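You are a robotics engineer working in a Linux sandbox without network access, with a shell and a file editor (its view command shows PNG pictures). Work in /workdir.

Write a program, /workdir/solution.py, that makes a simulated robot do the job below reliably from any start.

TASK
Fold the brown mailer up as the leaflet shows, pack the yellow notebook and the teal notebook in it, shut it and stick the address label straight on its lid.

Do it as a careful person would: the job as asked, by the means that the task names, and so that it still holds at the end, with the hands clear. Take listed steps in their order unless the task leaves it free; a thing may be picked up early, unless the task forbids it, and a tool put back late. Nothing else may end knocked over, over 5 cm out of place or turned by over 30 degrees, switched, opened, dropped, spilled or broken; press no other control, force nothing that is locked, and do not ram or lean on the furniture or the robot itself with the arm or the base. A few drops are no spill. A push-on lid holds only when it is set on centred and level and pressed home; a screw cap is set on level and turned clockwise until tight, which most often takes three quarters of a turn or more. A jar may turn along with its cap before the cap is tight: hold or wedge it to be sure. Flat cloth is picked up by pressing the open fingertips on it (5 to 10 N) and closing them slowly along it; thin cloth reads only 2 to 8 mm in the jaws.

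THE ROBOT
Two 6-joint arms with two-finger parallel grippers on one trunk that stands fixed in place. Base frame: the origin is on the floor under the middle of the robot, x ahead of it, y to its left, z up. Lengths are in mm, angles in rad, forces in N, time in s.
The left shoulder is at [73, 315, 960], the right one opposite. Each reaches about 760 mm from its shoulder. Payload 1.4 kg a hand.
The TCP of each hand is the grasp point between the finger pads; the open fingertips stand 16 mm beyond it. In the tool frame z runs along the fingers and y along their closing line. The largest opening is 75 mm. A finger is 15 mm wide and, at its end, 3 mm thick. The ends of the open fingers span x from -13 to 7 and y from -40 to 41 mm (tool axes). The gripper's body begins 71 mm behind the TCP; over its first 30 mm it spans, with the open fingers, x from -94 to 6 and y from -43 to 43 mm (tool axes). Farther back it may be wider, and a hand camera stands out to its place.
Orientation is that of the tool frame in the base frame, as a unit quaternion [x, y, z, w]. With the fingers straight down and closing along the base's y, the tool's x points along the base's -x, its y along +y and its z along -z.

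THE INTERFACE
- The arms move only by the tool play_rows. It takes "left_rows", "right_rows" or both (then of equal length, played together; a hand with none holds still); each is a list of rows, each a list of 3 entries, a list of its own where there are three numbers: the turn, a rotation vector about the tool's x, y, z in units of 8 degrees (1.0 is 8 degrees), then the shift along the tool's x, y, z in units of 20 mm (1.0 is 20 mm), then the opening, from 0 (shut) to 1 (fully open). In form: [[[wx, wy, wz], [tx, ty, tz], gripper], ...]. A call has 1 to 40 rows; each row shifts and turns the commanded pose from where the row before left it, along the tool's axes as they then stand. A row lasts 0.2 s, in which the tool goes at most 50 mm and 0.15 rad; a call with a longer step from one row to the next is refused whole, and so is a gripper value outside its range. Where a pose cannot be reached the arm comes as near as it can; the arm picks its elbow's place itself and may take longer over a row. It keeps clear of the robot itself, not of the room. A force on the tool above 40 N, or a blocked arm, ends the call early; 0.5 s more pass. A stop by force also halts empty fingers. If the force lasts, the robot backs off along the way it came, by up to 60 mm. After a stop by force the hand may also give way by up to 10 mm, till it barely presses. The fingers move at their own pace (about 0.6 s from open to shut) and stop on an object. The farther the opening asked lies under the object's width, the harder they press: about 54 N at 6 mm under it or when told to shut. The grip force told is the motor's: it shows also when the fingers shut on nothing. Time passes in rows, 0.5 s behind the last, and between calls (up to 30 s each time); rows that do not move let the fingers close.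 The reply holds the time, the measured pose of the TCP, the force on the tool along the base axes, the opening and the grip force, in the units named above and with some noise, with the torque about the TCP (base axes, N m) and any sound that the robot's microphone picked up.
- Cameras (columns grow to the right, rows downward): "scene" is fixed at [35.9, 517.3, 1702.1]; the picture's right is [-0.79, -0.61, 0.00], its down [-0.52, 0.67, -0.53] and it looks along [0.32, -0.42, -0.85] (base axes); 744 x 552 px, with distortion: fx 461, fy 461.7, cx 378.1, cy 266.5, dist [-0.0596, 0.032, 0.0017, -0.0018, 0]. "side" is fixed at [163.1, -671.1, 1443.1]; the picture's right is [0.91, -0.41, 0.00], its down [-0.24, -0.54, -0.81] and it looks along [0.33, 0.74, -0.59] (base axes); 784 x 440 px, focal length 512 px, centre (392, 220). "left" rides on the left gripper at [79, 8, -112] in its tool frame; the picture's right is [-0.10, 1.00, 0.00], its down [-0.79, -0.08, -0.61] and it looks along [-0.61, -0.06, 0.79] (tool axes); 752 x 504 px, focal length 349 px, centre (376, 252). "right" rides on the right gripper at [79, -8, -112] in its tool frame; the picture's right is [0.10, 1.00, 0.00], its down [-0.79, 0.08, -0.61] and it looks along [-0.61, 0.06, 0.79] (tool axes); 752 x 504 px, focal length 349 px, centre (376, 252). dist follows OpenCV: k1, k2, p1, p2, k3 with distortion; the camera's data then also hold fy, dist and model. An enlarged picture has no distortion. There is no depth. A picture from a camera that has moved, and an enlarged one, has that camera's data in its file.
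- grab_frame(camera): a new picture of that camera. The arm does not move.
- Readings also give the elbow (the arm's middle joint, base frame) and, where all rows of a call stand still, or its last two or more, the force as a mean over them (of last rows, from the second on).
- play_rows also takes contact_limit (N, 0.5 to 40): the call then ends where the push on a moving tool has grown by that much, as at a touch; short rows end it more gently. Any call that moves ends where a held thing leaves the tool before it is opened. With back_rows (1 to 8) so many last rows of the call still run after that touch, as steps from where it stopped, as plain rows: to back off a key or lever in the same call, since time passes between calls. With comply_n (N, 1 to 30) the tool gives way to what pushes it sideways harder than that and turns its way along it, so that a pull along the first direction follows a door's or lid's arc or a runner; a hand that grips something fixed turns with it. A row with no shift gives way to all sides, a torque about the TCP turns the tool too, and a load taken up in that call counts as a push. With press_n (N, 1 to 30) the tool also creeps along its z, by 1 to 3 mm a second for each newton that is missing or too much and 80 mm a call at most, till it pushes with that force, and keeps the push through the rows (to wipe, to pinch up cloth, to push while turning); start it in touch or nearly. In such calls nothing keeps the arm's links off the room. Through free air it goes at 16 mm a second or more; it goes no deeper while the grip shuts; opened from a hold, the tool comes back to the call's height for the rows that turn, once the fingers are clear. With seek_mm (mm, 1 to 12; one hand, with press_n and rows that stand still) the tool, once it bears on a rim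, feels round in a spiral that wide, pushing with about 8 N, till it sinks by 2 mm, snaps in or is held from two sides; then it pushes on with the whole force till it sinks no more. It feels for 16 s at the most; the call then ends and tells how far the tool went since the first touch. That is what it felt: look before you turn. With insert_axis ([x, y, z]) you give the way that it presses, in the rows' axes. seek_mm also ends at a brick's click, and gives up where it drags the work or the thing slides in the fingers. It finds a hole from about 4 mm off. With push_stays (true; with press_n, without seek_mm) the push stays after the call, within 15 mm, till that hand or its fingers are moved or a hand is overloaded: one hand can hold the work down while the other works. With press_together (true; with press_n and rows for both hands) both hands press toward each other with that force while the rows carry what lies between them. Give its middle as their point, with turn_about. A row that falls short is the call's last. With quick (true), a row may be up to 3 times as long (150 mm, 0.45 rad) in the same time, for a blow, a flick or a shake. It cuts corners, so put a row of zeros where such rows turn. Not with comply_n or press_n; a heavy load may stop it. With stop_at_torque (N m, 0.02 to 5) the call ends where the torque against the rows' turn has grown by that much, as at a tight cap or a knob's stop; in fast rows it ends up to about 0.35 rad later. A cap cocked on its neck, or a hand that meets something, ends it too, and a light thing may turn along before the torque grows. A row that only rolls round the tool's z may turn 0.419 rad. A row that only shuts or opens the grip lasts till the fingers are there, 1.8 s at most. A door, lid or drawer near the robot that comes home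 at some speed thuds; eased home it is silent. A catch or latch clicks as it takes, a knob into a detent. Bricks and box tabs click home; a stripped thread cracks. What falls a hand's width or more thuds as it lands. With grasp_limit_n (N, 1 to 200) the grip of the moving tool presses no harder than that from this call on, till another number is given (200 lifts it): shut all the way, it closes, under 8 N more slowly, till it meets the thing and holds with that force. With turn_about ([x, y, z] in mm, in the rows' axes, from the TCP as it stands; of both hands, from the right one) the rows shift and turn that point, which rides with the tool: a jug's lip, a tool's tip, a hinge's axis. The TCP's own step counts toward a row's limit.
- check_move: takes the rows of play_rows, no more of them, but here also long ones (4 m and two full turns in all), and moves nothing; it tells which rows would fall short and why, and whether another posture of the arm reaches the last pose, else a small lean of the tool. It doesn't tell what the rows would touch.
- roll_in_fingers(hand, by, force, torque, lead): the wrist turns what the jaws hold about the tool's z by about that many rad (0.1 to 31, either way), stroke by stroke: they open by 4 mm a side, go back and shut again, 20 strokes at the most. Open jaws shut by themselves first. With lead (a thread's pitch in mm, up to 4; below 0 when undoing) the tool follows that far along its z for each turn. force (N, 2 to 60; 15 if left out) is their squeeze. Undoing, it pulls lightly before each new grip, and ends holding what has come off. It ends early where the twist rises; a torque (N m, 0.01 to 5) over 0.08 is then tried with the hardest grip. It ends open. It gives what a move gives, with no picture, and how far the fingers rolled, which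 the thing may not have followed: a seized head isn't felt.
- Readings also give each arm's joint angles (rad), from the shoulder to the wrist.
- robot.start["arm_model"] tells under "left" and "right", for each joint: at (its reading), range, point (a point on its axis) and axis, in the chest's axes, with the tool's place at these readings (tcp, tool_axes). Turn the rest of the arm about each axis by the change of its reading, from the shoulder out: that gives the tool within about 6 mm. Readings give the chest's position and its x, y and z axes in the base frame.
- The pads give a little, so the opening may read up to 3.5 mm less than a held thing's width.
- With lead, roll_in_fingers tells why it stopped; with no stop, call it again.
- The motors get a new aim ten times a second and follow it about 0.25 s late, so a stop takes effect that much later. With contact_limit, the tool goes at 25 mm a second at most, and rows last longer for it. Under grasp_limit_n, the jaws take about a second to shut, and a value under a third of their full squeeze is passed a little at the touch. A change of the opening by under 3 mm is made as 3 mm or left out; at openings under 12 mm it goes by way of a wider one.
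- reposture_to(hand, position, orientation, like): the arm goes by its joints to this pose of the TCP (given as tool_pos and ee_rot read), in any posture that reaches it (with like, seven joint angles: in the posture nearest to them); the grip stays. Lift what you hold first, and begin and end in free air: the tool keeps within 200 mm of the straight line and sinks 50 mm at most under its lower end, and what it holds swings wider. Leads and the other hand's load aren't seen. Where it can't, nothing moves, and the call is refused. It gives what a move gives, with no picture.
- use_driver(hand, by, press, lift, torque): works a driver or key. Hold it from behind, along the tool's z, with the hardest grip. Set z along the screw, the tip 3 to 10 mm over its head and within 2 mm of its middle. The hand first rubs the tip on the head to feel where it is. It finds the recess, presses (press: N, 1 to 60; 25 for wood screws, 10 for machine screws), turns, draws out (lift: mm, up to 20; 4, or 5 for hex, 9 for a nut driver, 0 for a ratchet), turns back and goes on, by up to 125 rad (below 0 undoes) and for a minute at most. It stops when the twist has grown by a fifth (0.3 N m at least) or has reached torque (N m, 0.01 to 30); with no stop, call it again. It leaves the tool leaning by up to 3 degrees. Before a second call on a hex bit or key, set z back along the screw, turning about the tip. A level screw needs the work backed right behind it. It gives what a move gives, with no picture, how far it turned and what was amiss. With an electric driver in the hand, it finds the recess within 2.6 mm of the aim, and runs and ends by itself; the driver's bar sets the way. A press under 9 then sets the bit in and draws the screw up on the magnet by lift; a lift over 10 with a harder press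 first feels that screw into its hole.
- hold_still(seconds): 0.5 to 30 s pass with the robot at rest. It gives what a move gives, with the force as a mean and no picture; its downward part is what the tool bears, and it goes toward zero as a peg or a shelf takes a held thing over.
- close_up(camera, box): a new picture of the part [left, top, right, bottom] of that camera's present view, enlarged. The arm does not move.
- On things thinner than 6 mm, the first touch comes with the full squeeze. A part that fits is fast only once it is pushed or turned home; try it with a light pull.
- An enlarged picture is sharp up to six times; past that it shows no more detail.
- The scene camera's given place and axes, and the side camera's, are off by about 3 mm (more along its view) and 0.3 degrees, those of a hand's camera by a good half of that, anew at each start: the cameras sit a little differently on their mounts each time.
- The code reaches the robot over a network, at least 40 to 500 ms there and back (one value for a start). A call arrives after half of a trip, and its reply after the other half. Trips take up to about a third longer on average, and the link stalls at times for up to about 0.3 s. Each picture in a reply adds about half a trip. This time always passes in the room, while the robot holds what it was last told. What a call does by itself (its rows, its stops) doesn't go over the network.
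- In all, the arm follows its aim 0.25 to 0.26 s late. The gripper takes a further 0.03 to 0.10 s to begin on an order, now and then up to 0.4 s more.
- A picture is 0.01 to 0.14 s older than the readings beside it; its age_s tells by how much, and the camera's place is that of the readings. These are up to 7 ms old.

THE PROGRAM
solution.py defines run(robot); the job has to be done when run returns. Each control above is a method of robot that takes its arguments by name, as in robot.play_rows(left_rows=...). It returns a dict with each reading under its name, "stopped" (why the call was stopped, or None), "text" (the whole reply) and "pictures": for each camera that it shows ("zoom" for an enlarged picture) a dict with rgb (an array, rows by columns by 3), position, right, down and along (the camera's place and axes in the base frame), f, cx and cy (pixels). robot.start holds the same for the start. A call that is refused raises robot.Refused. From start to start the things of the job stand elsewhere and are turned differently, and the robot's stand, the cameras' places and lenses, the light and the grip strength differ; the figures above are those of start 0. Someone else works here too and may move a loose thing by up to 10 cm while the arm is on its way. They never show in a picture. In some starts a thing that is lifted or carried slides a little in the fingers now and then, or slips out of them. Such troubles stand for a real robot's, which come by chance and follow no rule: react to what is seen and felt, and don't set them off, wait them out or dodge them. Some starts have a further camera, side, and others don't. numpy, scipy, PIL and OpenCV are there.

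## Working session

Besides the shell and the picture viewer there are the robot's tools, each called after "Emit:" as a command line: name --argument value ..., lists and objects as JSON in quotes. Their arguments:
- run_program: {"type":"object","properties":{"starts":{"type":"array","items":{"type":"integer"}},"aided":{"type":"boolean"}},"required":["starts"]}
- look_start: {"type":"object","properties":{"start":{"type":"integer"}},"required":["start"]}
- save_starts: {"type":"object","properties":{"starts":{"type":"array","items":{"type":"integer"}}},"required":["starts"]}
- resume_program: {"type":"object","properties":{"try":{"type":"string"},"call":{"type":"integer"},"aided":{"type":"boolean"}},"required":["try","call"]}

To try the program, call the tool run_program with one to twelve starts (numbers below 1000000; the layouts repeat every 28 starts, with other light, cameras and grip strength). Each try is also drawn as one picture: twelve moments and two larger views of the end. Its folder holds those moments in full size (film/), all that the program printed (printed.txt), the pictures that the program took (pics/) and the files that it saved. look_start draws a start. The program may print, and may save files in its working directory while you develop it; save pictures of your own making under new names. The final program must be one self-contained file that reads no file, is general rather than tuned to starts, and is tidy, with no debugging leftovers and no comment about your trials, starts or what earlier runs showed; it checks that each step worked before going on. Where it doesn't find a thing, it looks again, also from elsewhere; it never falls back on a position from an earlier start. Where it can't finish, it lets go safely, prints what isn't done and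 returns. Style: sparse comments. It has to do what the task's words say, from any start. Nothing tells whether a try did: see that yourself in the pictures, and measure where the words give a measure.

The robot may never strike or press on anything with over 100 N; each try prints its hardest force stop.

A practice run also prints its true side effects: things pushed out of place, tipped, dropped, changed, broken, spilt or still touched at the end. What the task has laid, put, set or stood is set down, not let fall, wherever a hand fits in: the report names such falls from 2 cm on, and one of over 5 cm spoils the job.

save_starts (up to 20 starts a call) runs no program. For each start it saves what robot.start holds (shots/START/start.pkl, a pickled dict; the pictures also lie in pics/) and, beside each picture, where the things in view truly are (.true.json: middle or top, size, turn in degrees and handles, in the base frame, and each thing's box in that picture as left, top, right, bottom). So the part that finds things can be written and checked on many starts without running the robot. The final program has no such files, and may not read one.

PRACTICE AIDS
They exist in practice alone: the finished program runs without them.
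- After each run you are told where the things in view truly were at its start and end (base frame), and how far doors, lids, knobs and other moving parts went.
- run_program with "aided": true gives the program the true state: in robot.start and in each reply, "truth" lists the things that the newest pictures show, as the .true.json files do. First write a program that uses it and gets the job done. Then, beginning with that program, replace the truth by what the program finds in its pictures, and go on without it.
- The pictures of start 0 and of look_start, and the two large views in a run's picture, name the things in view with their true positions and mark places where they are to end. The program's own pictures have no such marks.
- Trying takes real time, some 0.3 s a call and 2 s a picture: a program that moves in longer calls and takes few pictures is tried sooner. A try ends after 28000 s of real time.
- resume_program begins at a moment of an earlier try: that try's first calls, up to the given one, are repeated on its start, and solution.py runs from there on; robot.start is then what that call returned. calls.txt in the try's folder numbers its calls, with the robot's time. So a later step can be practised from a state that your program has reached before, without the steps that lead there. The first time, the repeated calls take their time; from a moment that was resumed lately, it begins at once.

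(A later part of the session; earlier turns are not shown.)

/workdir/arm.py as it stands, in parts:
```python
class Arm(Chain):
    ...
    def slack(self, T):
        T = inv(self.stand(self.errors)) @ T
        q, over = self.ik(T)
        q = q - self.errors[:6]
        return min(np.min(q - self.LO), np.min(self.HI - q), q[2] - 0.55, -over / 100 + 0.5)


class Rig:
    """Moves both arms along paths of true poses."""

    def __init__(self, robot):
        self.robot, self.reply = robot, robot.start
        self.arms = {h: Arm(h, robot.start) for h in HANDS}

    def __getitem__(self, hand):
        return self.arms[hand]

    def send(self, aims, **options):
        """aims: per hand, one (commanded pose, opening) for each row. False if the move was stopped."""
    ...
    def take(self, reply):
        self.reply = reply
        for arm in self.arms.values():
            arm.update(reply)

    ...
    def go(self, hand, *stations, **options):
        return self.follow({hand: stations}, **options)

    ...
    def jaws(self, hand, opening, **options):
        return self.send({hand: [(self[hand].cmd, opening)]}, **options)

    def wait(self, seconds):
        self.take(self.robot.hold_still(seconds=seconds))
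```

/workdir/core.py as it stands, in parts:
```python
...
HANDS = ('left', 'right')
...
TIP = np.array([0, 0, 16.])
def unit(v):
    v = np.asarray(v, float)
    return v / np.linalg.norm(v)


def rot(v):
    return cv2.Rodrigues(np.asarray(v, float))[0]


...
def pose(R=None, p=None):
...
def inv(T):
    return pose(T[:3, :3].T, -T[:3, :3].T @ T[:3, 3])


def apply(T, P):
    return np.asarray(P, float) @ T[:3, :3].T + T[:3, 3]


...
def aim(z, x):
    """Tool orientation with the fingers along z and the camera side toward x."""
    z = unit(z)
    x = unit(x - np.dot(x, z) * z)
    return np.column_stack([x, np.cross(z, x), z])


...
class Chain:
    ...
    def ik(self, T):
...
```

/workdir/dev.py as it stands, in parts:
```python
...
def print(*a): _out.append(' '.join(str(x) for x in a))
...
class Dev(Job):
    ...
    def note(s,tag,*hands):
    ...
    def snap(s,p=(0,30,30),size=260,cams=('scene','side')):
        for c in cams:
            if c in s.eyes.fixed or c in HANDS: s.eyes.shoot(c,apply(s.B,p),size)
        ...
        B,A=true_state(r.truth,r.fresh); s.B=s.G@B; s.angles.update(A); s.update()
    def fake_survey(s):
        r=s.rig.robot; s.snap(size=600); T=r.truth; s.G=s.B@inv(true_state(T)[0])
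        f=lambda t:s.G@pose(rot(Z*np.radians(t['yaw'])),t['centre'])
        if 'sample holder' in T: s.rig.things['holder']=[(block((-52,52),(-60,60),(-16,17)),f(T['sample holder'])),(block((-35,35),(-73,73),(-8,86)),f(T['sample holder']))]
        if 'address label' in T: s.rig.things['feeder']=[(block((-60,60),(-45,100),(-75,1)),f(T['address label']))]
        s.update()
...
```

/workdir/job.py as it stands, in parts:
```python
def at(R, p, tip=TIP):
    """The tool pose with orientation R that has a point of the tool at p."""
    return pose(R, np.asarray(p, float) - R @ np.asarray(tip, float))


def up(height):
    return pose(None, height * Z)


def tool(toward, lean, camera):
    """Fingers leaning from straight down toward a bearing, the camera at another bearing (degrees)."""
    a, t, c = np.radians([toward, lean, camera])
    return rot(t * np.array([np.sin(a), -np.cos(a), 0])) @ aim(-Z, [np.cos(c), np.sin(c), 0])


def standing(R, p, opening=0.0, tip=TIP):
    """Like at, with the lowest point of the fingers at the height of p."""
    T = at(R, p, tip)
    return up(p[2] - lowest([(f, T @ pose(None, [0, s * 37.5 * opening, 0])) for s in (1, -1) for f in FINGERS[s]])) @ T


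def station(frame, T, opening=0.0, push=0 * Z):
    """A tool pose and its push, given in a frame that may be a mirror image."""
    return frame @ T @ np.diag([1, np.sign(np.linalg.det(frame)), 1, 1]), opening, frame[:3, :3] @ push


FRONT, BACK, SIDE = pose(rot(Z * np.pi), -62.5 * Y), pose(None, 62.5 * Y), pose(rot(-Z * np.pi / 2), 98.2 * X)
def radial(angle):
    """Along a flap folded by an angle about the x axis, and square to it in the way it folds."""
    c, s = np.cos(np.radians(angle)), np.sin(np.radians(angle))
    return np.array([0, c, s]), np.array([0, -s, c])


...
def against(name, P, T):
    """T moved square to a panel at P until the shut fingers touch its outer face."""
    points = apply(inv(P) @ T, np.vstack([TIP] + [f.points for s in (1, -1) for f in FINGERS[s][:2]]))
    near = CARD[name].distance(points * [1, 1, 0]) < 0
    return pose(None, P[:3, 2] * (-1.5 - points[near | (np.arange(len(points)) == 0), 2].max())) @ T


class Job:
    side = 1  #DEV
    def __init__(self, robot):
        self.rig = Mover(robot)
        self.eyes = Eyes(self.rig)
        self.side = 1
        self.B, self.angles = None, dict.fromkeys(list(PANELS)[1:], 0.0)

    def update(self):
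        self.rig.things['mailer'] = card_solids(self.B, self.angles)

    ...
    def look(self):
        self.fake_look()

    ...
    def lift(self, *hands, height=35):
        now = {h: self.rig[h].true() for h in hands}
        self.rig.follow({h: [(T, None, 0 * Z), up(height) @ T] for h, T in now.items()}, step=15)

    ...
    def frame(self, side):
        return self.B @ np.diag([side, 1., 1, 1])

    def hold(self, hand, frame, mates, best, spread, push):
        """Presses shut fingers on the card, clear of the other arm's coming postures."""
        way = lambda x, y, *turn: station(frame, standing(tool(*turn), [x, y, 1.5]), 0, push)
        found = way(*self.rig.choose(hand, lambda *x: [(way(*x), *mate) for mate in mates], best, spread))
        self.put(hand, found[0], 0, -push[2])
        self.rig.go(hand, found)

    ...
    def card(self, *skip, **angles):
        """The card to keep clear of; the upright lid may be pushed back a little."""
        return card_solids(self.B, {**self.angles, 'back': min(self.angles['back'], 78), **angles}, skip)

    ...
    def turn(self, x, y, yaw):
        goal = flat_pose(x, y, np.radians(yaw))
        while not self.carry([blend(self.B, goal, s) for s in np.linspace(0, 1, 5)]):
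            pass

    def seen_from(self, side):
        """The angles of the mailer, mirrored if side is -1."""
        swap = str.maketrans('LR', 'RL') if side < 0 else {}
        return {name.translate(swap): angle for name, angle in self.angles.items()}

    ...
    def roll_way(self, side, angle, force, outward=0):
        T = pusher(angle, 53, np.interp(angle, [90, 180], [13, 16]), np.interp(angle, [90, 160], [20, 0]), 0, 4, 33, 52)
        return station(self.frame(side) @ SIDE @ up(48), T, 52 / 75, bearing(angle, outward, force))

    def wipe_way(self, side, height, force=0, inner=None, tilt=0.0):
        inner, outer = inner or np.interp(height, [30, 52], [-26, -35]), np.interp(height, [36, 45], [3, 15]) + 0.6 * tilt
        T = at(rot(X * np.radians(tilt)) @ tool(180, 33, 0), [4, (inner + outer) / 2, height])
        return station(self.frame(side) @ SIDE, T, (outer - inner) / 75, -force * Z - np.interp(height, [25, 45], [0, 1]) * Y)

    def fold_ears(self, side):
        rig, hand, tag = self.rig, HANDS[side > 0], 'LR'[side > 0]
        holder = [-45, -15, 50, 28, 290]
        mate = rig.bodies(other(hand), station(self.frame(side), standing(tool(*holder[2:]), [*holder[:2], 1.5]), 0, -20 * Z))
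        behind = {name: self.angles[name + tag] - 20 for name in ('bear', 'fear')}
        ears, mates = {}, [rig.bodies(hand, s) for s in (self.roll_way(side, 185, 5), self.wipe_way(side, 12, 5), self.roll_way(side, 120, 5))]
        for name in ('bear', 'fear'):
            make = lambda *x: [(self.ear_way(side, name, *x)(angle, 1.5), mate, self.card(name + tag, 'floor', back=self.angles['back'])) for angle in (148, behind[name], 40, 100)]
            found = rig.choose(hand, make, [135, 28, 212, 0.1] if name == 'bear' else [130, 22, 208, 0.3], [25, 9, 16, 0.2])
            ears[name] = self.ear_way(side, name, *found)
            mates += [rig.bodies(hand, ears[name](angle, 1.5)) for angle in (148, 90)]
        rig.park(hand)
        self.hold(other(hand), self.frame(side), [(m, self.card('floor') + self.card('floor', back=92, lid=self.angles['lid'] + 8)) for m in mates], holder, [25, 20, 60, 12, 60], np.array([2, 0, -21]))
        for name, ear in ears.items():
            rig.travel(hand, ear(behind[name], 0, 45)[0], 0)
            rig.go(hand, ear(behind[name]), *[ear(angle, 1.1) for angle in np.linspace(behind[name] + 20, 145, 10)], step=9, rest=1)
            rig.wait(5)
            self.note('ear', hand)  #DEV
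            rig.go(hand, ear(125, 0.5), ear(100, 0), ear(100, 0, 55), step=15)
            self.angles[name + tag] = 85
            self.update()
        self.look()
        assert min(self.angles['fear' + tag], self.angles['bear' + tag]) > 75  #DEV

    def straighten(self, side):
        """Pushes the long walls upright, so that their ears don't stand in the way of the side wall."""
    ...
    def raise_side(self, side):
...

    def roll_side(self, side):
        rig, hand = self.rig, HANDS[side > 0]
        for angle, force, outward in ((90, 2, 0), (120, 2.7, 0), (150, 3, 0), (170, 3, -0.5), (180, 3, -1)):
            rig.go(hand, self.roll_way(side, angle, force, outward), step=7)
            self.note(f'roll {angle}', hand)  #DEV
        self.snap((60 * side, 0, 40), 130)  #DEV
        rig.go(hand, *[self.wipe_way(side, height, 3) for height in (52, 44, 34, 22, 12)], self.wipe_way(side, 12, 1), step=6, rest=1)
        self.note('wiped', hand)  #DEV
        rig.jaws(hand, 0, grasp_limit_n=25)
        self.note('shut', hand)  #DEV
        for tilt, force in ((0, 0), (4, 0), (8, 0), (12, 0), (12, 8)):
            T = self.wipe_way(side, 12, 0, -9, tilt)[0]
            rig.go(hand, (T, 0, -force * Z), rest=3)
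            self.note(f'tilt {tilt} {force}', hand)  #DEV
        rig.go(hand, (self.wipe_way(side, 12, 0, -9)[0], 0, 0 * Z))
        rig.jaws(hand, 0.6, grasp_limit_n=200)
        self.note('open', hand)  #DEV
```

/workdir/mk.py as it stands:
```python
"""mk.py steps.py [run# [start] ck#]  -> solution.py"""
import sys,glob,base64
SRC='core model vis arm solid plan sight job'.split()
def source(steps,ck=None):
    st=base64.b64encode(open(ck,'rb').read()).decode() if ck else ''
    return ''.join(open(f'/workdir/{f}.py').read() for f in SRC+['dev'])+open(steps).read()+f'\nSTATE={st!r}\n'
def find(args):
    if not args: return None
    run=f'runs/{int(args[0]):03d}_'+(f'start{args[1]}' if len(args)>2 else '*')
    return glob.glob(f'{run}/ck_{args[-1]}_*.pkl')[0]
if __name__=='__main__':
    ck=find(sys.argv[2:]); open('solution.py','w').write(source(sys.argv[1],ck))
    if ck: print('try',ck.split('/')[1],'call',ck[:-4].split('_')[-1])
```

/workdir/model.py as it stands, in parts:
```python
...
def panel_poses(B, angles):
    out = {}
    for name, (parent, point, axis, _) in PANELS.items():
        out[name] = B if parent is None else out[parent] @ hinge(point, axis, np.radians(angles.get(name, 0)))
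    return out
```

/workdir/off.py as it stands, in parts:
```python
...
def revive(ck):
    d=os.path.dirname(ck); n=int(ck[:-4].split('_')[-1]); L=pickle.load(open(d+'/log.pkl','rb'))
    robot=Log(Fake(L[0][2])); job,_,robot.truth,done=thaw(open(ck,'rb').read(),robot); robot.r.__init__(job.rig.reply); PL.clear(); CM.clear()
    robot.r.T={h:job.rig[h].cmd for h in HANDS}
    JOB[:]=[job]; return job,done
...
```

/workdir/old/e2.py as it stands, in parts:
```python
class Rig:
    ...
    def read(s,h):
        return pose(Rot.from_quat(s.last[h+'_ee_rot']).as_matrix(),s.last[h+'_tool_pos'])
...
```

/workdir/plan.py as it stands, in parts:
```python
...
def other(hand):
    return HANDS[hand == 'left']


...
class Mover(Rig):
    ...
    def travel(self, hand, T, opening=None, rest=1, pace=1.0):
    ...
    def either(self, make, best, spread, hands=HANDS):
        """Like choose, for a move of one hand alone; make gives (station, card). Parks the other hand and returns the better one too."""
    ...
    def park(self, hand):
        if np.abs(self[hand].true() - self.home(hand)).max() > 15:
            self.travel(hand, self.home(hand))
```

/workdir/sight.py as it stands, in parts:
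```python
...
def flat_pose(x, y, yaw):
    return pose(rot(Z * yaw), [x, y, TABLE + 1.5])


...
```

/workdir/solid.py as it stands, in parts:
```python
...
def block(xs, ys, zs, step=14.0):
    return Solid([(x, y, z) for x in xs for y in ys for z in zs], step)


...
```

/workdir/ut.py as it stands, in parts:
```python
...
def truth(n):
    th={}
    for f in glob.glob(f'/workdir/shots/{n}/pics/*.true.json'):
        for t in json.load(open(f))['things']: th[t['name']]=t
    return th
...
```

```bash
cd /workdir
python - <<'E'
s=open('arm.py').read()
s=s.replace("        self.robot, self.reply = robot, robot.start\n","        self.robot, self.reply, self.clicks = robot, robot.start, 0\n")
s=s.replace("        self.reply = reply\n        for arm","        self.reply = reply\n        self.clicks += str(reply.get('heard')).count('click')\n        for arm")
s=s.replace('    """Moves both arms along paths of true poses."""\n','    """Moves both arms along paths of true poses."""\n    clicks = 0  #DEV\n')
open('arm.py','w').write(s)
s=open('job.py').read()
a=s.index('    def roll_side(')
s=s[:a]+'''    def roll_side(self, side):
        rig, hand, clicks = self.rig, HANDS[side > 0], self.rig.clicks
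        rig.go(hand, *[self.roll_way(side, *moment) for moment in ((90, 2), (120, 2.7), (150, 3), (170, 3, -0.5), (180, 3, -1))], step=7, rest=1)
        self.note('rolled', hand)  #DEV
        rig.go(hand, *[self.wipe_way(side, height, 3) for height in (52, 44, 34, 22, 12)], self.wipe_way(side, 12, 1), step=6, rest=1)
        self.note('wiped', hand)  #DEV
        rig.jaws(hand, 0, grasp_limit_n=25)
        for tilt, force in ((0, 0), (0, -3), (6, 0), (12, 5), (12, 12)):
            rig.go(hand, (self.wipe_way(side, 12, 0, -9, tilt)[0], 0, -force * Z), rest=3)
            self.note(f'tilt {tilt} {force}', hand)  #DEV
        rig.go(hand, (self.wipe_way(side, 12, 0, -9)[0], 0, 0 * Z))
        rig.jaws(hand, 0.5, grasp_limit_n=200)
        ridge = lambda height, force=0: station(self.frame(side) @ SIDE, standing(tool(180, 33, 0), [4, -3.4, height]), 0, -force * Z)
        rig.go(hand, ridge(62)[0], step=14)
        rig.jaws(hand, 0)
        rig.go(hand, ridge(50), ridge(49.5, 14), rest=8)
        self.note('ridge', hand)  #DEV
        rig.go(hand, ridge(50), ridge(100), step=15)
        self.lift(other(hand), height=70)
        self.look()
        return rig.clicks > clicks

    def pack(self, name):
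        """Stands a notebook in the mailer and lowers it along the front finger."""
        rig, hand, arm, book = self.rig, 'left', self.rig['left'], self.books[name]
        floor = 1.5 + 8 * (2 - len(self.books))
        grip = lambda slant: at(tool(0, slant, 180), [0, 0, 23])
        leaning = lambda angle, rise=0, back=56: self.B @ pose(rot(X * np.radians(angle)), [0, back, floor + 3 + rise]) @ pose(None, 47 * Z)

        def ladder(slant, angle, lean, depth, width, away=0 * Z):
            R = rot(X * np.radians(lean)) @ grip(slant)[:3, :3]
            T = at(R, apply(inv(self.B) @ leaning(angle), [0, -3.5, 47]) + away, TIP - depth * unit(rot(Y * np.radians(slant)).T @ Z) - width / 2 * Y)
            return station(self.B, T, width / 75)

        rungs = ((40, 40, 24, 14), (42, 36, 22, 30), (55, 22, 20, 50), (68, 13, 15, 60), (80, 10, 8, 62), (80, 8, 8, 62, [0, -7, 0]), (80, 8, 8, 62, [0, -7, 70]))
        del rig.things[name]
        make = lambda slant: [((T @ grip(slant), 0.4, 0 * Z), self.card('floor')) for T in (up(105) @ book, book, leaning(40, 60, 45))] + [(ladder(slant, *r), []) for r in rungs[2:5]]
        _, (slant,) = rig.either(make, [20], [20], [hand])
        G = grip(slant)
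        rig.travel(hand, up(45) @ book @ G, 0.45)
        rig.go(hand, book @ G, rest=2)
        rig.jaws(hand, 0, grasp_limit_n=40)
        self.note('gripped', hand)  #DEV
        arm.load = [(BOOK, inv(G))]
        rig.go(hand, up(30) @ book @ G, up(105) @ book @ G, step=15)
        rig.travel(hand, leaning(40, 60, 45) @ G, 0)
        self.note('above', hand)  #DEV
        rig.go(hand, leaning(40, 6, 50) @ G, leaning(40) @ G, rest=2)
        self.snap((0, 0, 40), 200, ('scene',))  #DEV
        arm.load = []
        for r in rungs:
            rig.go(hand, ladder(slant, *r), step=10, grasp_limit_n=200)
            self.note(f'rung {r[0]} ' + self.told(name), hand)  #DEV
        del self.books[name]
        rig.park(hand)
        self.look()

    def clasp(self, side, name, point, heading, opening, force=0, back=0, **angles):
        """The station with a panel between the jaws; heading is the fingers' direction in the flat blank."""
        P = panel_poses(np.eye(4), {**self.seen_from(side), **angles})[name]
        way = rot(Z * np.radians(heading))
        return station(self.frame(side), P @ at(aim(way @ X, way @ Y), np.array([*point, 0]) - back * way @ X), opening, -force * Z)

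    def fold_wing(self, side):
        rig, hand, tag = self.rig, HANDS[side > 0], 'LR'[side > 0]
        way = lambda heading, angle, *rest: self.clasp(side, 'wingR', (101, 180), heading, *rest, wingR=angle)
        start = self.angles['wing' + tag]
        make = lambda heading: [(way(heading, angle, *rest), self.card('wing' + tag, 'lid', 'tuck')) for angle, *rest in ((148, 0, 5), (start, 0.6, 0, 45), (75, 0, 5))]
        _, (heading,) = rig.either(make, [208], [8], [hand])
        rig.travel(hand, way(heading, start, 0.6, 0, 45)[0], 0.6)
        rig.go(hand, way(heading, start, 0.6), rest=2)
        rig.jaws(hand, 0, grasp_limit_n=45)
        self.note('gripped', hand)  #DEV
        for angle in (30, 60, 90, 120, 148):
            rig.go(hand, *[way(heading, a, 0, 5) for a in (angle - 15, angle)], rest=1)
            self.note(f'twist {angle}', hand)  #DEV
        rig.wait(8)
        self.snap((0, 0, 100), 200)  #DEV
        rig.go(hand, way(heading, 130, 0, 5), way(heading, 110, 0, 3), way(heading, 88, 0))
        rig.jaws(hand, 0.35, grasp_limit_n=200)
        rig.go(hand, way(heading, 88, 0.35, 0, 45))
        self.angles['wing' + tag] = 88
        self.update()
        rig.park(hand)
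        self.look()

    def fold_tuck(self):
        rig, lid = self.rig, self.angles['lid']
        way = lambda angle, *rest: self.clasp(1, 'tuck', (20, 242), 270, *rest, tuck=angle, lid=lid - angle / 4)
        hand = 'right'
        rig.park(other(hand))
        rig.travel(hand, way(0, 0.6, 0, 45)[0], 0.6)
        rig.go(hand, way(0, 0.6), rest=2)
        rig.jaws(hand, 0, grasp_limit_n=45)
        self.note('gripped', hand)  #DEV
        for angle in (30, 60, 90, 115):
            rig.go(hand, *[way(a, 0, 5) for a in (angle - 12, angle)], rest=1)
            self.note(f'pitch {angle}', hand)  #DEV
        rig.wait(5)
        self.snap((0, 0, 100), 200)  #DEV
        way = lambda angle, *rest: self.clasp(1, 'tuck', (20, 242), 270, *rest, tuck=angle, lid=lid - 5)
        rig.go(hand, way(65, 0))
        rig.jaws(hand, 0.35, grasp_limit_n=200)
        rig.go(hand, way(65, 0.35, 0, 50))
        self.angles['tuck'] = 65
        self.update()
        self.look()

    def pinch_tuck(self):
        rig, hand, lid = self.rig, 'right', self.angles['lid']

        def way(angle, force=0, rise=0, lid=lid, opening=None):
            along, square = radial(angle)
            P = panel_poses(np.eye(4), {**self.angles, 'lid': lid, 'tuck': 0})['tuck'] @ pose(None, 232 * Y)
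            tip = 33 * along - 1.5 * square + rise * Y
            width = tip[2] + np.interp(angle, [100, 140], [14, 4])
            T = P @ at(aim(-Y, X), tip + 20 * X, TIP + width / 2 * Y * np.sign(aim(-Y, X)[2, 1]))
            push = force * unit(P[:3, :3] @ (square - 1.2 * unit(tip + 121 * Y)))
            return station(self.B, T, width / 75 if opening is None else opening, push)

        start = self.angles['tuck']
        rig.travel(hand, way(start, 0, 25)[0], way(start)[1])
        rig.go(hand, way(start))
        for angle in (75, 90, 105, 120, 135, 145):
            rig.go(hand, way(max(angle, start), 4.5), step=6, rest=1)
            self.note(f'arc {angle}', hand)  #DEV
        rig.go(hand, way(150, 2))
        rig.jaws(hand, 0, grasp_limit_n=25)
        self.note('pinched', hand)  #DEV
        for angle in np.linspace(lid, 55, 5):
            rig.go(hand, way(172, 3, 0, angle, 0), rest=1)
            self.note(f'lid {angle:.0f}', hand)  #DEV
        self.snap((0, 0, 100), 200)  #DEV
        rig.go(hand, way(172, 2, 0, 40, 0), way(172, 0, 0, 27, 0))
        rig.go(hand, way(150, 0, 0, 27), way(110, 0, 0, 27), way(90, 0, 25, 27), grasp_limit_n=200)
        self.angles.update(tuck=100, lid=27)
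        self.update()
        self.look()

    def shut(self):
        rig, hand = self.rig, 'right'

        def way(angle, force=0, rise=0, inward=0):
            P = panel_poses(np.eye(4), {**self.angles, 'lid': angle})['lid']
            T = at(tool(np.interp(angle, [20, 70], [200, 150]), 25, 0 if angle < 0 else 340), apply(P, [10, 215, -1.5 - rise]))
            return station(self.B, against('lid', P, T) if rise == 0 else T, 0, force * P[:3, 2] - inward * P[:3, 1])

        start = self.angles['lid']
        rig.travel(hand, way(start, 0, 25)[0], 0)
        rig.go(hand, way(start))
        for angle in np.linspace(start + 8, 92, 8):
            rig.go(hand, way(angle, 1.5, 0, np.interp(angle, [30, 70], [1, 0])), step=8, rest=1)
            self.note(f'lid {angle:.0f}', hand)  #DEV
        self.snap((0, 0, 60), 170)  #DEV
        for force in (5, 10):
            rig.go(hand, way(92, force), rest=5)
            self.note(f'press {force}', hand)  #DEV
        rig.wait(8)
        rig.go(hand, way(92), way(80), way(60), way(60, 0, 40), step=8)
        self.note('off', hand)  #DEV
        self.look()
        rig.park(hand)
        self.look()
'''
s=s.replace("\n\nclass Job:","\nBOOK = block((-73, 73), (-4, 4), (-47, 47))\n\n\nclass Job:")
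open('job.py','w').write(s)
s=open('dev.py').read()
s=s.replace("    def fake_survey(s):","""    def told(s,name):
        t=s.rig.robot.truth.get(name+' notebook'); return f"{apply(inv(s.B)@s.G,t['centre'])} tilt{t['tilt']}"
    def fake_books(s):
        T=s.rig.robot.truth; h=T['sample holder']; R=rot(Z*np.radians(h['yaw']+90))
        s.books={n:s.G@pose(R,T[n+' notebook']['centre']) for n in ('teal','yellow')}
        s.rig.things['holder']=[(block((-60,60),(-52,52),(-16,17)),s.G@pose(R,h['centre']))]
        for n,B in s.books.items(): s.rig.things[n]=[(BOOK,B)]
    def fake_survey(s):""")
open('dev.py','w').write(s)
E
cat > st.py <<'E'
STEPS=['calibrate','fake_survey','sides','pry_front','fold_back','fold_front','turn(400,35,-90)','fold_ears(1)','straighten(1)','raise_side(1)','roll_side(1)',
'fold_ears(-1)','raise_side(-1)','roll_side(-1)','fake_books',"pack('teal')","pack('yellow')",'fold_wing(1)','fold_wing(-1)','fold_tuck','pinch_tuck','shut']
FAKE=[{'outerR':90,'topR':90,'innerR':90},{},{'outerL':12},{'outerL':90,'topL':90,'innerL':90}]
E
python off.py st.py 54 10
```

```text
end !! {'left lid': 2.3, 'left table': -1.3}
== roll_side(1) 0.3s cpu, t=487
fit left [120.3  26.5 202.4   0.1] 17.1
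fit left [138.8  23.5 212.9   0.2] 19.8
fit right [-37.1 -20.2  88.7  26.1 329.7] 0.8
    why [{'twist': 2, 'card front': 5, 'card tuck': 1, 'card topR': 12, 'card innerR': 11}, {'mate': 11, 'twist': 2, 'card front': 5, 'card tuck': 1, 'card topR': 12, 'card innerR': 11}, {'twist': 2, 'card front': 5, 'card tuck': 1, 'card topR': 12, 'card innerR': 11}, {'mate': 2, 'cmdmate': 6, 'twist': 2, 'card front': 5, 'card tuck': 1, 'card topR': 12, 'card innerR': 11}, {'twist': 2, 'card front': 5, 'card tuck': 1, 'card topR': 12, 'card innerR': 11}, {'mate': 11, 'twist': 2, 'card front': 5, 'card tuck': 1, 'card topR': 12, 'card innerR': 11}, {'twist': 2, 'card front': 5, 'card tuck': 1, 'card topR': 12, 'card innerR': 11}]Traceback (most recent call last):
  File "/workdir/off.py", line 70, in <module>
    t=time.time(); eval('job.'+step+('' if '(' in step else '()')); job.note('end'); print('==',step,f"{time.time()-t:.1f}s cpu, t={job.rig.reply['t']:.0f}")
                   ~~~~^^^^^^^^^^^^^^^^^^^^^^^^^^^^^^^^^^^^^^^^^^^
  File "<string>", line 1, in <module>
  File "<string>", line 1242, in fold_ears
  File "<string>", line 1032, in hold
  File "<string>", line 695, in choose
Stuck: there is no room for the right hand
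```

```bash
cd /workdir && python - <<'E'
s=open('job.py').read()
s=s.replace("""        self.hold(other(hand), self.frame(side), [(m, self.card('floor') + self.card('floor', back=92, lid=self.angles['lid'] + 8)) for m in mates], holder, [25, 20, 60, 12, 60], np.array([2, 0, -21]))""",
"""        card = self.card('floor', back=self.angles['back'])
        if self.angles['outer' + 'RL'[side > 0]] < 80:
            card += self.card('floor', back=92, lid=self.angles['lid'] + 8)
        self.hold(other(hand), self.frame(side), [(m, card) for m in mates], holder, [20, 20, 50, 12, 45], np.array([2.5, 0, -18]))""")
s=s.replace("holder = [-45, -15, 50, 28, 290]","holder = [-55, -20, 25, 26, 310]")
open('job.py','w').write(s)
E
python off.py st.py 54 10 2>&1 | cut -c1-400
```

```text
end !! {'left lid': 2.3, 'left table': -1.3}
== roll_side(1) 0.4s cpu, t=487
fit left [120.3  26.5 202.4   0.1] 17.1
fit left [138.8  23.5 212.9   0.2] 19.8
fit right [-49.2 -20.7  60.8  28.9 279.6] 16.9
ear !! {'left holder': 9.4}
== fold_ears(-1) 13.9s cpu, t=519
pried !! {'left table': -1.3}
pried !! {'left table': -1.3}
under !! {'left holder': 5.6}
== raise_side(-1) 0.6s cpu, t=553
== roll_side(-1) 0.4s cpu, t=581
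== fake_books 0.0s cpu, t=581
fit left [20.] 20.0
rung 80 [-294.7   10.9   53.5] tilt90 !! {'left lid': 1.7}
rung 80 [-294.7   10.9   53.5] tilt90 !! {'left lid': 2.3}
== pack('teal') 4.2s cpu, t=613
fit left [20.] 20.0
== pack('yellow') 1.4s cpu, t=644
fit right [216.] -52.1
    why [{'j4': -22, 'reach': 4}, {}, {}]
Traceback (most recent call last):
  File "/workdir/off.py", line 70, in <module>
    t=time.time(); eval('job.'+step+('' if '(' in step else '()')); job.note('end'); print('==',step,f"{time.time()-t:.1f}s cpu, t={job.rig.reply['t']:.0f}")
                   ~~~~^^^^^^^^^^^^^^^^^^^^^^^^^^^^^^^^^^^^^^^^^^^
  File "<string>", line 1, in <module>
  File "<string>", line 1362, in fold_wing
  File "<string>", line 708, in either
Stuck: there is no room for a hand
```

```bash
cd /workdir && cat > q.py <<'E'
from off import *
job,done=revive(mk.find(['54','10']))
r=job.rig; job.angles.update(back=88,lid=5)
for bx,by,yaw in ((400,0,-90),(350,0,-90),(450,0,-90),(400,0,-60),(400,80,-90),(400,-80,-90)):
  job.B=flat_pose(bx,by,np.radians(yaw))
  for hand in HANDS:
    for heading in (200,215,230):
        out=[]
        for ang in (0,45,90,120,135,148):
            T=job.clasp(1,'wingR',(101,180),heading,0,wingR=ang)[0]
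            a=r[hand]; q,over=a.ik(T); m=np.minimum(q-a.LO,a.HI-q)
            out.append(f"j{m.argmin()+1}:{100*a.slack(T):4.0f}")
        print((bx,by,yaw),hand[0],heading,' '.join(out))
E
python q.py
```

```text
(400, 0, -90) l 200 j4:-167 j4: -63 j5:  53 j4:  80 j4:  77 j4:  82
(400, 0, -90) l 215 j4:-133 j4: -35 j5:  72 j3: 118 j3: 115 j3: 118
(400, 0, -90) l 230 j4: -93 j4: -32 j4:  66 j4:  97 j4: 100 j4:  97
(400, 0, -90) r 200 j5:  30 j3:  53 j3:  61 j5:  37 j6:  25 j4: -48
(400, 0, -90) r 215 j5:  57 j3:  75 j3:  82 j5:  63 j6:  47 j4:  -3
(400, 0, -90) r 230 j4:  69 j3: 104 j3: 110 j5:  80 j4:  47 j4:  16
(350, 0, -90) l 200 j4:-140 j4: -75 j5:  45 j4:  77 j4:  71 j4:  74
(350, 0, -90) l 215 j4:-106 j4: -45 j5:  66 j3: 104 j3:  98 j3: 100
(350, 0, -90) l 230 j6: -65 j4: -32 j4:  84 j5: 114 j3: 119 j4: 118
(350, 0, -90) r 200 j5:  30 j3:  34 j3:  47 j5:  33 j6:  -1 j6: -42
(350, 0, -90) r 215 j5:  58 j3:  56 j3:  68 j5:  60 j6:  32 j6:  -3
(350, 0, -90) r 230 j4:  81 j3:  84 j3:  93 j6:  79 j6:  47 j6:  20
(450, 0, -90) l 200 j4:-196 j4: -61 j5:  61 j4:  86 j4:  85 j4:  92
(450, 0, -90) l 215 j4:-163 j4: -39 j5:  78 j5: 114 j3: 116 j5: 111
(450, 0, -90) l 230 j4:-123 j4: -32 j4:  41 j4:  74 j4:  76 j4:  71
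(450, 0, -90) r 200 j5:  30 j3:  74 j3:  78 j5:  42 j5:  32 j4: -54
(450, 0, -90) r 215 j5:  57 j3:  96 j3: 100 j5:  67 j5:  50 j4: -16
(450, 0, -90) r 230 j4:  54 j3: 124 j5: 121 j4:  78 j4:  42 j4:   4
(400, 0, -60) l 200 j4:-200 j4:-123 j5:  24 j5:  63 j4:  91 j4:  82
(400, 0, -60) l 215 j6:-164 j4: -94 j4:  12 j5:  79 j5: 103 j3: 118
(400, 0, -60) l 230 j6:-119 j4: -62 j4: -32 j4:  72 j4:  89 j4:  96
(400, 0, -60) r 200 j4: -70 j5:  50 j4:  68 j3:  85 j5:  59 j5:  41
(400, 0, -60) r 215 j4: -43 j5:  71 j3:  92 j5: 102 j5:  80 j5:  67
(400, 0, -60) r 230 j4: -32 j5:  94 j3: 124 j5: 115 j5:  96 j4:  71
(400, 80, -90) l 200 j4:-102 j4: -52 j5:  62 j4:  67 j4:  67 j3:  73
(400, 80, -90) l 215 j4: -80 j4: -15 j5:  79 j3:  90 j3:  90 j3:  96
(400, 80, -90) l 230 j4: -59 j4:   6 j5:  99 j3: 122 j3: 122 j3: 124
(400, 80, -90) r 200 j5:  39 j3:  67 j5:  74 j5:  32 j4: -49 j4: -80
(400, 80, -90) r 215 j5:  64 j3:  90 j5:  90 j5:  59 j4:  -1 j4: -51
(400, 80, -90) r 230 j4:  78 j3: 121 j5: 109 j4:  53 j4:  12 j4: -34
(400, -80, -90) l 200 j4:-234 j4:-119 j5:  47 j4:  98 j4:  91 j4:  93
(400, -80, -90) l 215 j4:-200 j4: -92 j5:  41 j5:  95 j2: 103 j2: 102
(400, -80, -90) l 230 j6:-157 j4: -73 j3: -32 j4:  50 j4:  58 j4:  57
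(400, -80, -90) r 200 j6:  22 j3:  49 j3:  41 j5:  47 j5:  33 j6:   2
(400, -80, -90) r 215 j6:  46 j3:  69 j3:  62 j5:  71 j5:  60 j6:  33
(400, -80, -90) r 230 j6:  54 j3:  96 j3:  90 j5:  96 j6:  74 j6:  46
```

```bash
cd /workdir && python - <<'E'
s=open('job.py').read()
s=s.replace("self.clasp(side, 'wingR', (101, 180), heading","self.clasp(side, 'wingR', (110, 192), heading").replace("rig.either(make, [208], [8], [hand])","rig.either(make, [224], [8], [hand])").replace("((148, 0, 5), (start","((145, 0, 5), (start").replace("(30, 60, 90, 120, 148)","(30, 60, 90, 120, 145)")
open('job.py','w').write(s)
s=open('st.py').read().replace("'fake_books',","'turn(400,0,-90)','fake_books',"); open('st.py','w').write(s)
E
python off.py st.py 54 10 2>&1 | cut -c1-300 | tail -n +12
```

```text
== roll_side(-1) 0.4s cpu, t=581
fit left [ 22.5  -6.3 -17.4   6.9] 20.0
== turn(400,0,-90) 3.4s cpu, t=605
== fake_books 0.0s cpu, t=605
fit left [20.] 20.0
== pack('teal') 2.5s cpu, t=636
fit left [20.] 20.0
== pack('yellow') 1.6s cpu, t=664
fit right [232.] 19.6
twist 30 !! {'right lid': -2.5}
twist 120 !! {'right lid': -1.3}
twist 145 !! {'right lid': -6.2}
end !! {'right lid': -4.2}
== fold_wing(1) 2.0s cpu, t=689
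fit left [228.2] 20.0
twist 30 !! {'left lid': -2.5}
twist 120 !! {'left lid': 2.1}
twist 145 !! {'left lid': -4.5}
end !! {'left lid': -2.4}
== fold_wing(-1) 0.6s cpu, t=715
gripped !! {'cmd margin': -32.3, 'right slack': -34.2, 'right lid': -1.5}
pitch 30 !! {'cmd margin': -19.7, 'right slack': -32.2, 'right lid': -4.7}
pitch 60 !! {'right lid': -6.6}
pitch 90 !! {'right lid': -2.9}
pitch 115 !! {'right lid': -5.7}
end !! {'right lid': -4.6}
== fold_tuck 1.0s cpu, t=735
arc 75 !! {'cmd margin': -30.4, 'right slack': -32.3, 'right lid': 2.1}
arc 90 !! {'cmd margin': -22.9, 'right slack': -32.2, 'right lid': 1.7}
arc 105 !! {'cmd margin': -20.1, 'right slack': -32.2, 'right lid': -0.2}
arc 120 !! {'cmd margin': -17.5, 'right slack': -32.2, 'right lid': -4.2}
arc 135 !! {'cmd margin': -15.1, 'right slack': -32.2, 'right lid': -4.0}
arc 145 !! {'cmd margin': -12.7, 'right slack': -32.2, 'right lid': -1.1}
pinched !! {'cmd margin': -15.7, 'right slack': -32.2, 'right lid': -1.4}
lid 7 !! {'cmd margin': -12.6, 'right slack': -32.2, 'right lid': -3.9}
lid 19 !! {'right slack': 5.9, 'right lid': -6.5}
lid 31 !! {'right lid': -5.9}
end !! {'right lid': -7.0}
== pinch_tuck 0.5s cpu, t=760
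lid 35 !! {'right slack': -8.8, 'cmd margin': -0.7, 'right lid': -2.1}
lid 43 !! {'right lid': -2.6}
lid 51 !! {'right lid': -1.3}
lid 59 !! {'right lid': -2.8}
lid 68 !! {'right lid': -2.6}
lid 76 !! {'right lid': -2.0}
lid 84 !! {'right lid': -1.9}
lid 92 !! {'right lid': -4.5}
press 5 !! {'right lid': -4.5}
press 10 !! {'right lid': -4.5}
off !! {'right lid': -4.5}
== shut 0.9s cpu, t=790
```

```bash
cd /workdir && cat > q.py <<'E'
from off import *
job,done=revive(mk.find(['54','10']))
r=job.rig; job.angles.update(back=88,lid=5)
for bx,by,yaw in ((400,0,-90),(360,0,-90)):
  job.B=flat_pose(bx,by,np.radians(yaw))
  for hand in ['right']:
    for heading in (255,240,230,220):
      for x in (20,50):
        out=[]
        for ang,back in ((0,45),(0,0),(30,0),(60,0),(90,0),(115,0)):
            T=job.clasp(1,'tuck',(x,245),heading,0,0,back,tuck=ang,lid=5-ang/4)[0]
            a=r[hand]; q,over=a.ik(T); m=np.minimum(q-a.LO,a.HI-q)
            out.append(f"j{m.argmin()+1}:{100*a.slack(T):4.0f}")
        print((bx,by,yaw),hand[0],heading,x,' '.join(out))
E
python q.py
```

```text
(400, 0, -90) r 255 20 j4: -32 j4:   1 j4:  71 j6: 100 j6:  77 j4:  24
(400, 0, -90) r 255 50 j4: -13 j4:  10 j4:  75 j6:  95 j6:  75 j4:  18
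(400, 0, -90) r 240 20 j4:  20 j4:  36 j4:  96 j6:  91 j4:  71 j4:  15
(400, 0, -90) r 240 50 j4:  21 j4:  37 j6:  96 j6:  87 j3:  69 j4:  10
(400, 0, -90) r 230 20 j4:  40 j4:  55 j6: 100 j6:  87 j4:  68 j4:  12
(400, 0, -90) r 230 50 j4:  36 j4:  53 j6:  94 j6:  83 j4:  65 j4:   7
(400, 0, -90) r 220 20 j4:  57 j5:  73 j5:  89 j6:  85 j4:  63 j4:  12
(400, 0, -90) r 220 50 j4:  50 j5:  68 j5:  84 j3:  81 j4:  62 j4:   8
(360, 0, -90) r 255 20 j4:   1 j4:  20 j4:  76 j3: 105 j3:  80 j4:  17
(360, 0, -90) r 255 50 j4:   6 j4:  24 j4:  80 j3:  99 j3:  69 j4:   9
(360, 0, -90) r 240 20 j4:  33 j4:  48 j4: 101 j3:  90 j3:  64 j4:   6
(360, 0, -90) r 240 50 j4:  32 j4:  48 j6: 101 j3:  82 j3:  56 j4:  -0
(360, 0, -90) r 230 20 j4:  50 j4:  66 j6: 104 j3:  81 j3:  58 j4:   2
(360, 0, -90) r 230 50 j4:  46 j4:  63 j6:  98 j3:  74 j3:  51 j4:  -4
(360, 0, -90) r 220 20 j4:  67 j5:  75 j5:  92 j3:  75 j4:  56 j4:   1
(360, 0, -90) r 220 50 j4:  59 j5:  72 j5:  87 j3:  70 j3:  50 j4:  -4
```

```bash
cd /workdir && python - <<'E'
s=open('job.py').read()
s=s.replace("(20, 242), 270, *rest, tuck=angle, lid=lid - angle / 4)","(15, 243), 235, *rest, tuck=angle, lid=lid - angle / 3.5)").replace("(20, 242), 270, *rest, tuck=angle, lid=lid - 5)","(15, 243), 235, *rest, tuck=angle, lid=lid - 5)")
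s=s.replace("for angle in (30, 60, 90, 115):","for angle in (30, 60, 90, 112):")
s=s.replace("T = P @ at(aim(-Y, X), tip + 20 * X, TIP + width / 2 * Y * np.sign(aim(-Y, X)[2, 1]))","R = rot(-Z * np.radians(35)) @ aim(-Y, X)\n            T = P @ at(R, tip + 10 * X + 3 * Y, TIP + width / 2 * Y * np.sign(R[2, 1]))")
s=s.replace("tool(np.interp(angle, [20, 70], [200, 150]), 25, 0 if angle < 0 else 340)","tool(np.interp(angle, [20, 70], [175, 150]), np.interp(angle, [20, 70], [40, 22]), 340)")
open('job.py','w').write(s)
E
F='-42:' V='[(-25,20)]' python off.py st.py 54 10 2>&1 | cut -c1-300 | tail -n +31 | grep -v "{'right lid': -\?[0-9.]*}"
python - <<'E'
import cv2
im=cv2.imread('/workdir/v/a.jpg'); n=im.shape[0]//420
t=[im[420*(i//4):420*(i//4+1),420*(i%4):420*(i%4+1)] for i in range(4*n)]
import numpy as np
pick=[0,1,3,5,7,8,13,14,16,18,19,24,25,28,31,38]
t=[cv2.resize(t[i],(350,350),interpolation=cv2.INTER_AREA) for i in pick]
cv2.imwrite('/workdir/v/a.jpg',np.vstack([np.hstack(t[i:i+4]) for i in range(0,16,4)]))
E
```

```text
== fold_wing(-1) 0.6s cpu, t=715
== fold_tuck 0.3s cpu, t=733
== pinch_tuck 1.9s cpu, t=764
== shut 0.7s cpu, t=790
```

View /workdir/v/a.jpg

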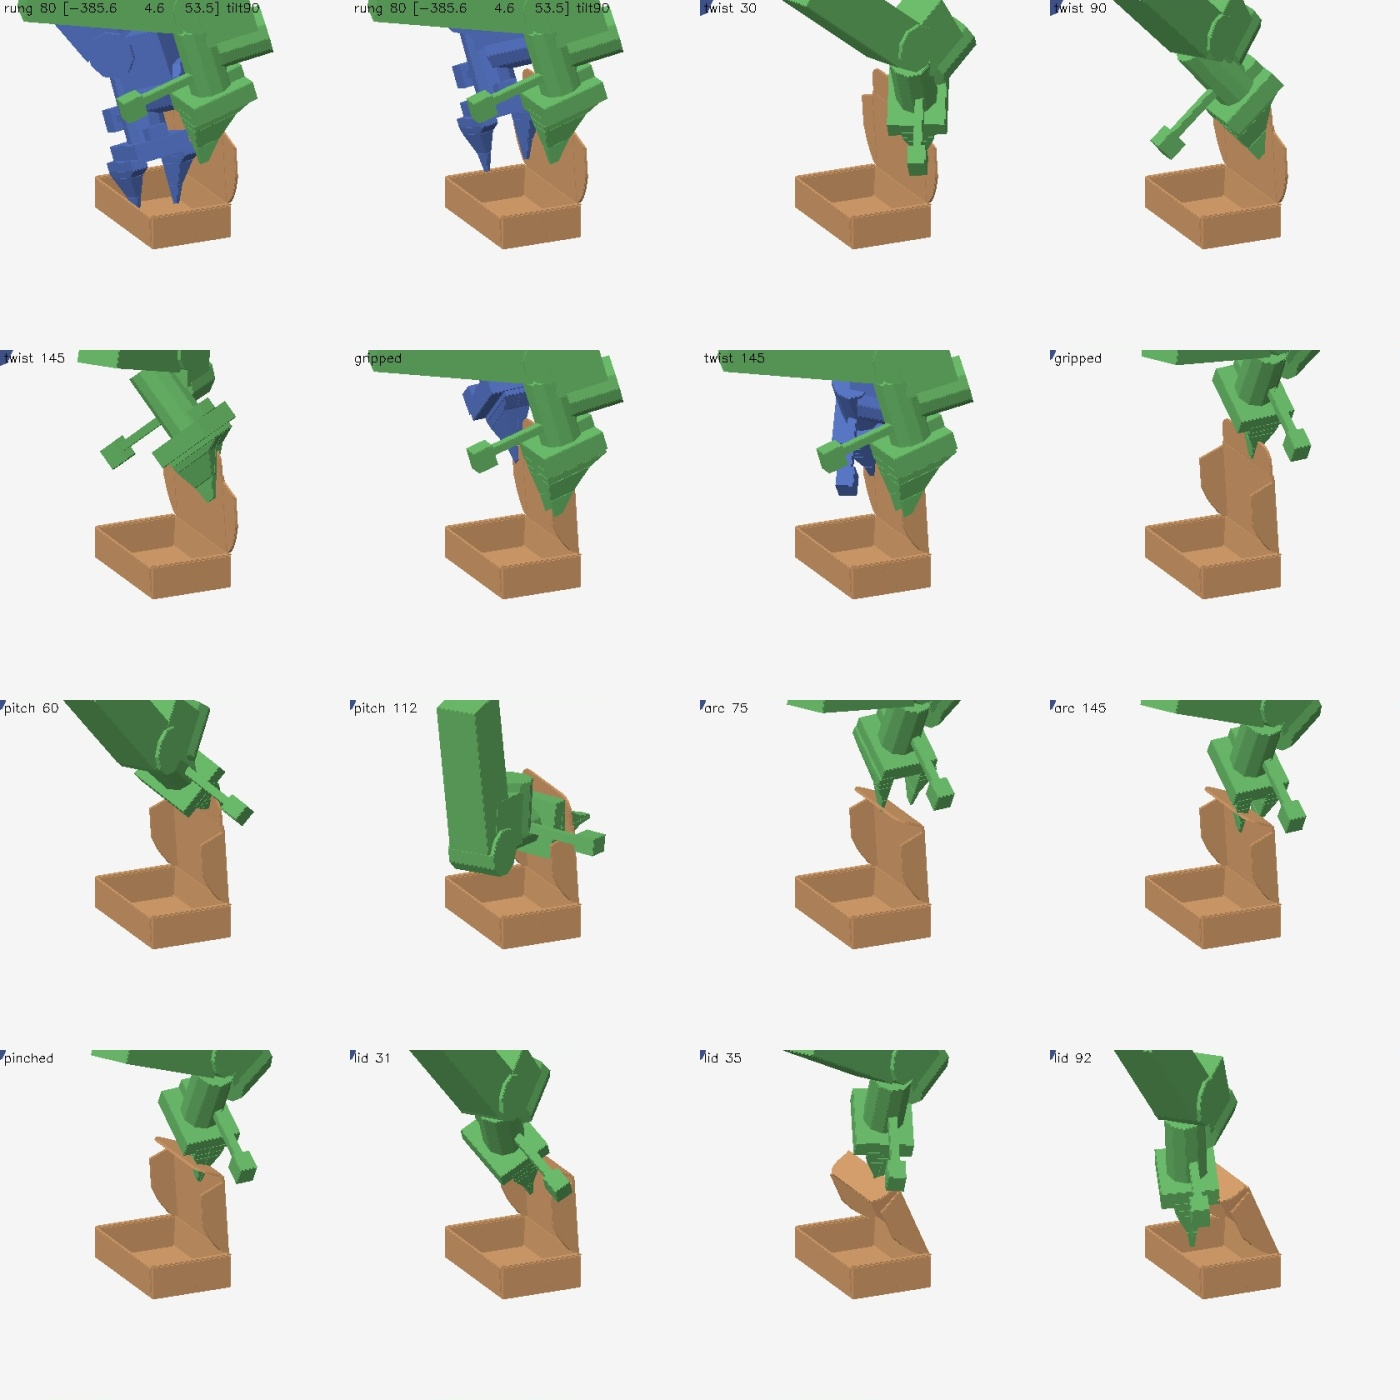

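```bash
cd /workdir && python mk.py st.py 54 10
```

```text
try 054_start19 call 197
```

Emit:
resume_program --try "054_start19" --call 197 --aided true

```text
start 19: the program ran to its end; ended at 769 s after 137 calls; force stops 0; side effects: none; picture: runs/057_start19/film.png
truly, at the start (base frame, mm): brown mailer middle [400.0, 119.0, 761.0], turned 163.0 degrees; yellow notebook middle [401.0, 386.0, 815.0], turned 180.0 degrees; brown mailer inside top [399.0, 116.0, 763.0], turned 163.0 degrees; teal notebook middle [405.0, 330.0, 815.0], turned 180.0 degrees; address label middle [278.0, -277.0, 835.0], turned -113.0 degrees; brown mailer right front ear middle [309.0, 237.0, 761.0], turned to -0.0 degrees (shut 90.0, open 0.0); brown mailer right lid wing middle [249.0, -16.0, 761.0], turned to 0.0 degrees (shut 90.0, open 0.0); brown mailer right back ear middle [258.0, 74.0, 761.0], turned to 0.0 degrees (shut 90.0, open 0.0); brown mailer right outer wall middle [283.0, 156.0, 761.0], turned to 0.0 degrees (shut 90.0, open 0.0); brown mailer lid middle [349.0, -44.0, 761.0], turned to -0.0 degrees (shut 90.0, open 0.0); brown mailer right wall top middle [257.0, 164.0, 761.0], turned to 0.0 degrees (shut 90.0, open 0.0); brown mailer right inner wall middle [232.0, 172.0, 761.0], turned to 0.0 degrees (shut 90.0, open 0.0); brown mailer back wall middle [374.0, 37.0, 761.0], turned to -0.0 degrees (shut 90.0, open 0.0); brown mailer front wall middle [426.0, 202.0, 761.0], turned to 0.0 degrees (shut 90.0, open 0.0); sample holder middle [403.0, 358.0, 776.0], turned -85.0 degrees; brown mailer tuck flap middle [325.0, -122.0, 761.0], turned to -0.0 degrees (shut 90.0, open 0.0)
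truly, at the end (base frame, mm): brown mailer middle [529.0, -7.0, 761.0], turned -166.0 degrees; yellow notebook middle [527.0, -20.0, 774.0], turned -76.0 degrees; brown mailer inside top [530.0, -11.0, 763.0], turned -166.0 degrees; teal notebook middle [524.0, -21.0, 767.0], turned -76.0 degrees; address label middle [278.0, -277.0, 835.0], turned -113.0 degrees; label feeder middle [315.0, -293.0, 797.0], turned -113.0 degrees; sample holder middle [403.0, 358.0, 776.0], turned -85.0 degrees; brown mailer right lid wing middle [442.0, -84.0, 873.0], turned to 16.2 degrees (shut 90.0, open 0.0); brown mailer tuck flap middle [542.0, -58.0, 951.0], turned to 1.4 degrees (shut 90.0, open 0.0); brown mailer right back ear middle [446.0, -64.0, 784.0], turned to 89.5 degrees (shut 90.0, open 0.0); brown mailer right wall top middle [437.0, -30.0, 810.0], turned to 86.6 degrees (shut 90.0, open 0.0); brown mailer lid middle [544.0, -63.0, 870.0], turned to 3.9 degrees (shut 90.0, open 0.0); brown mailer right outer wall middle [434.0, -31.0, 786.0], turned to 89.4 degrees (shut 90.0, open 0.0); brown mailer right inner wall middle [441.0, -30.0, 786.0], turned to 92.5 degrees (shut 90.0, open 0.0)
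truly, parts that move: brown mailer right front ear turns from 90 (shut) to 0 (open) degrees: -0 at the start, -0 to 90 on the way, 89.5 at the end; brown mailer right lid wing turns from 90 (shut) to 0 (open) degrees: 0 at the start, 0 to 40.3 on the way, 16.2 at the end; brown mailer right back ear turns from 90 (shut) to 0 (open) degrees: 0 at the start, 0 to 90 on the way, 89.5 at the end; brown mailer right outer wall turns from 90 (shut) to 0 (open) degrees: 0 at the start, 0 to 90.6 on the way, 89.4 at the end; brown mailer lid turns from 90 (shut) to 0 (open) degrees: -0 at the start, -0 to 6.7 on the way, 3.9 at the end; brown mailer right wall top turns from 90 (shut) to 0 (open) degrees: 0 at the start, 0 to 97.9 on the way, 86.6 at the end; brown mailer right inner wall turns from 90 (shut) to 0 (open) degrees: 0 at the start, 0 to 110.2 on the way, 92.5 at the end; brown mailer back wall turns from 90 (shut) to 0 (open) degrees: -0 at the start, -0 to 90 on the way, 89.9 at the end
```

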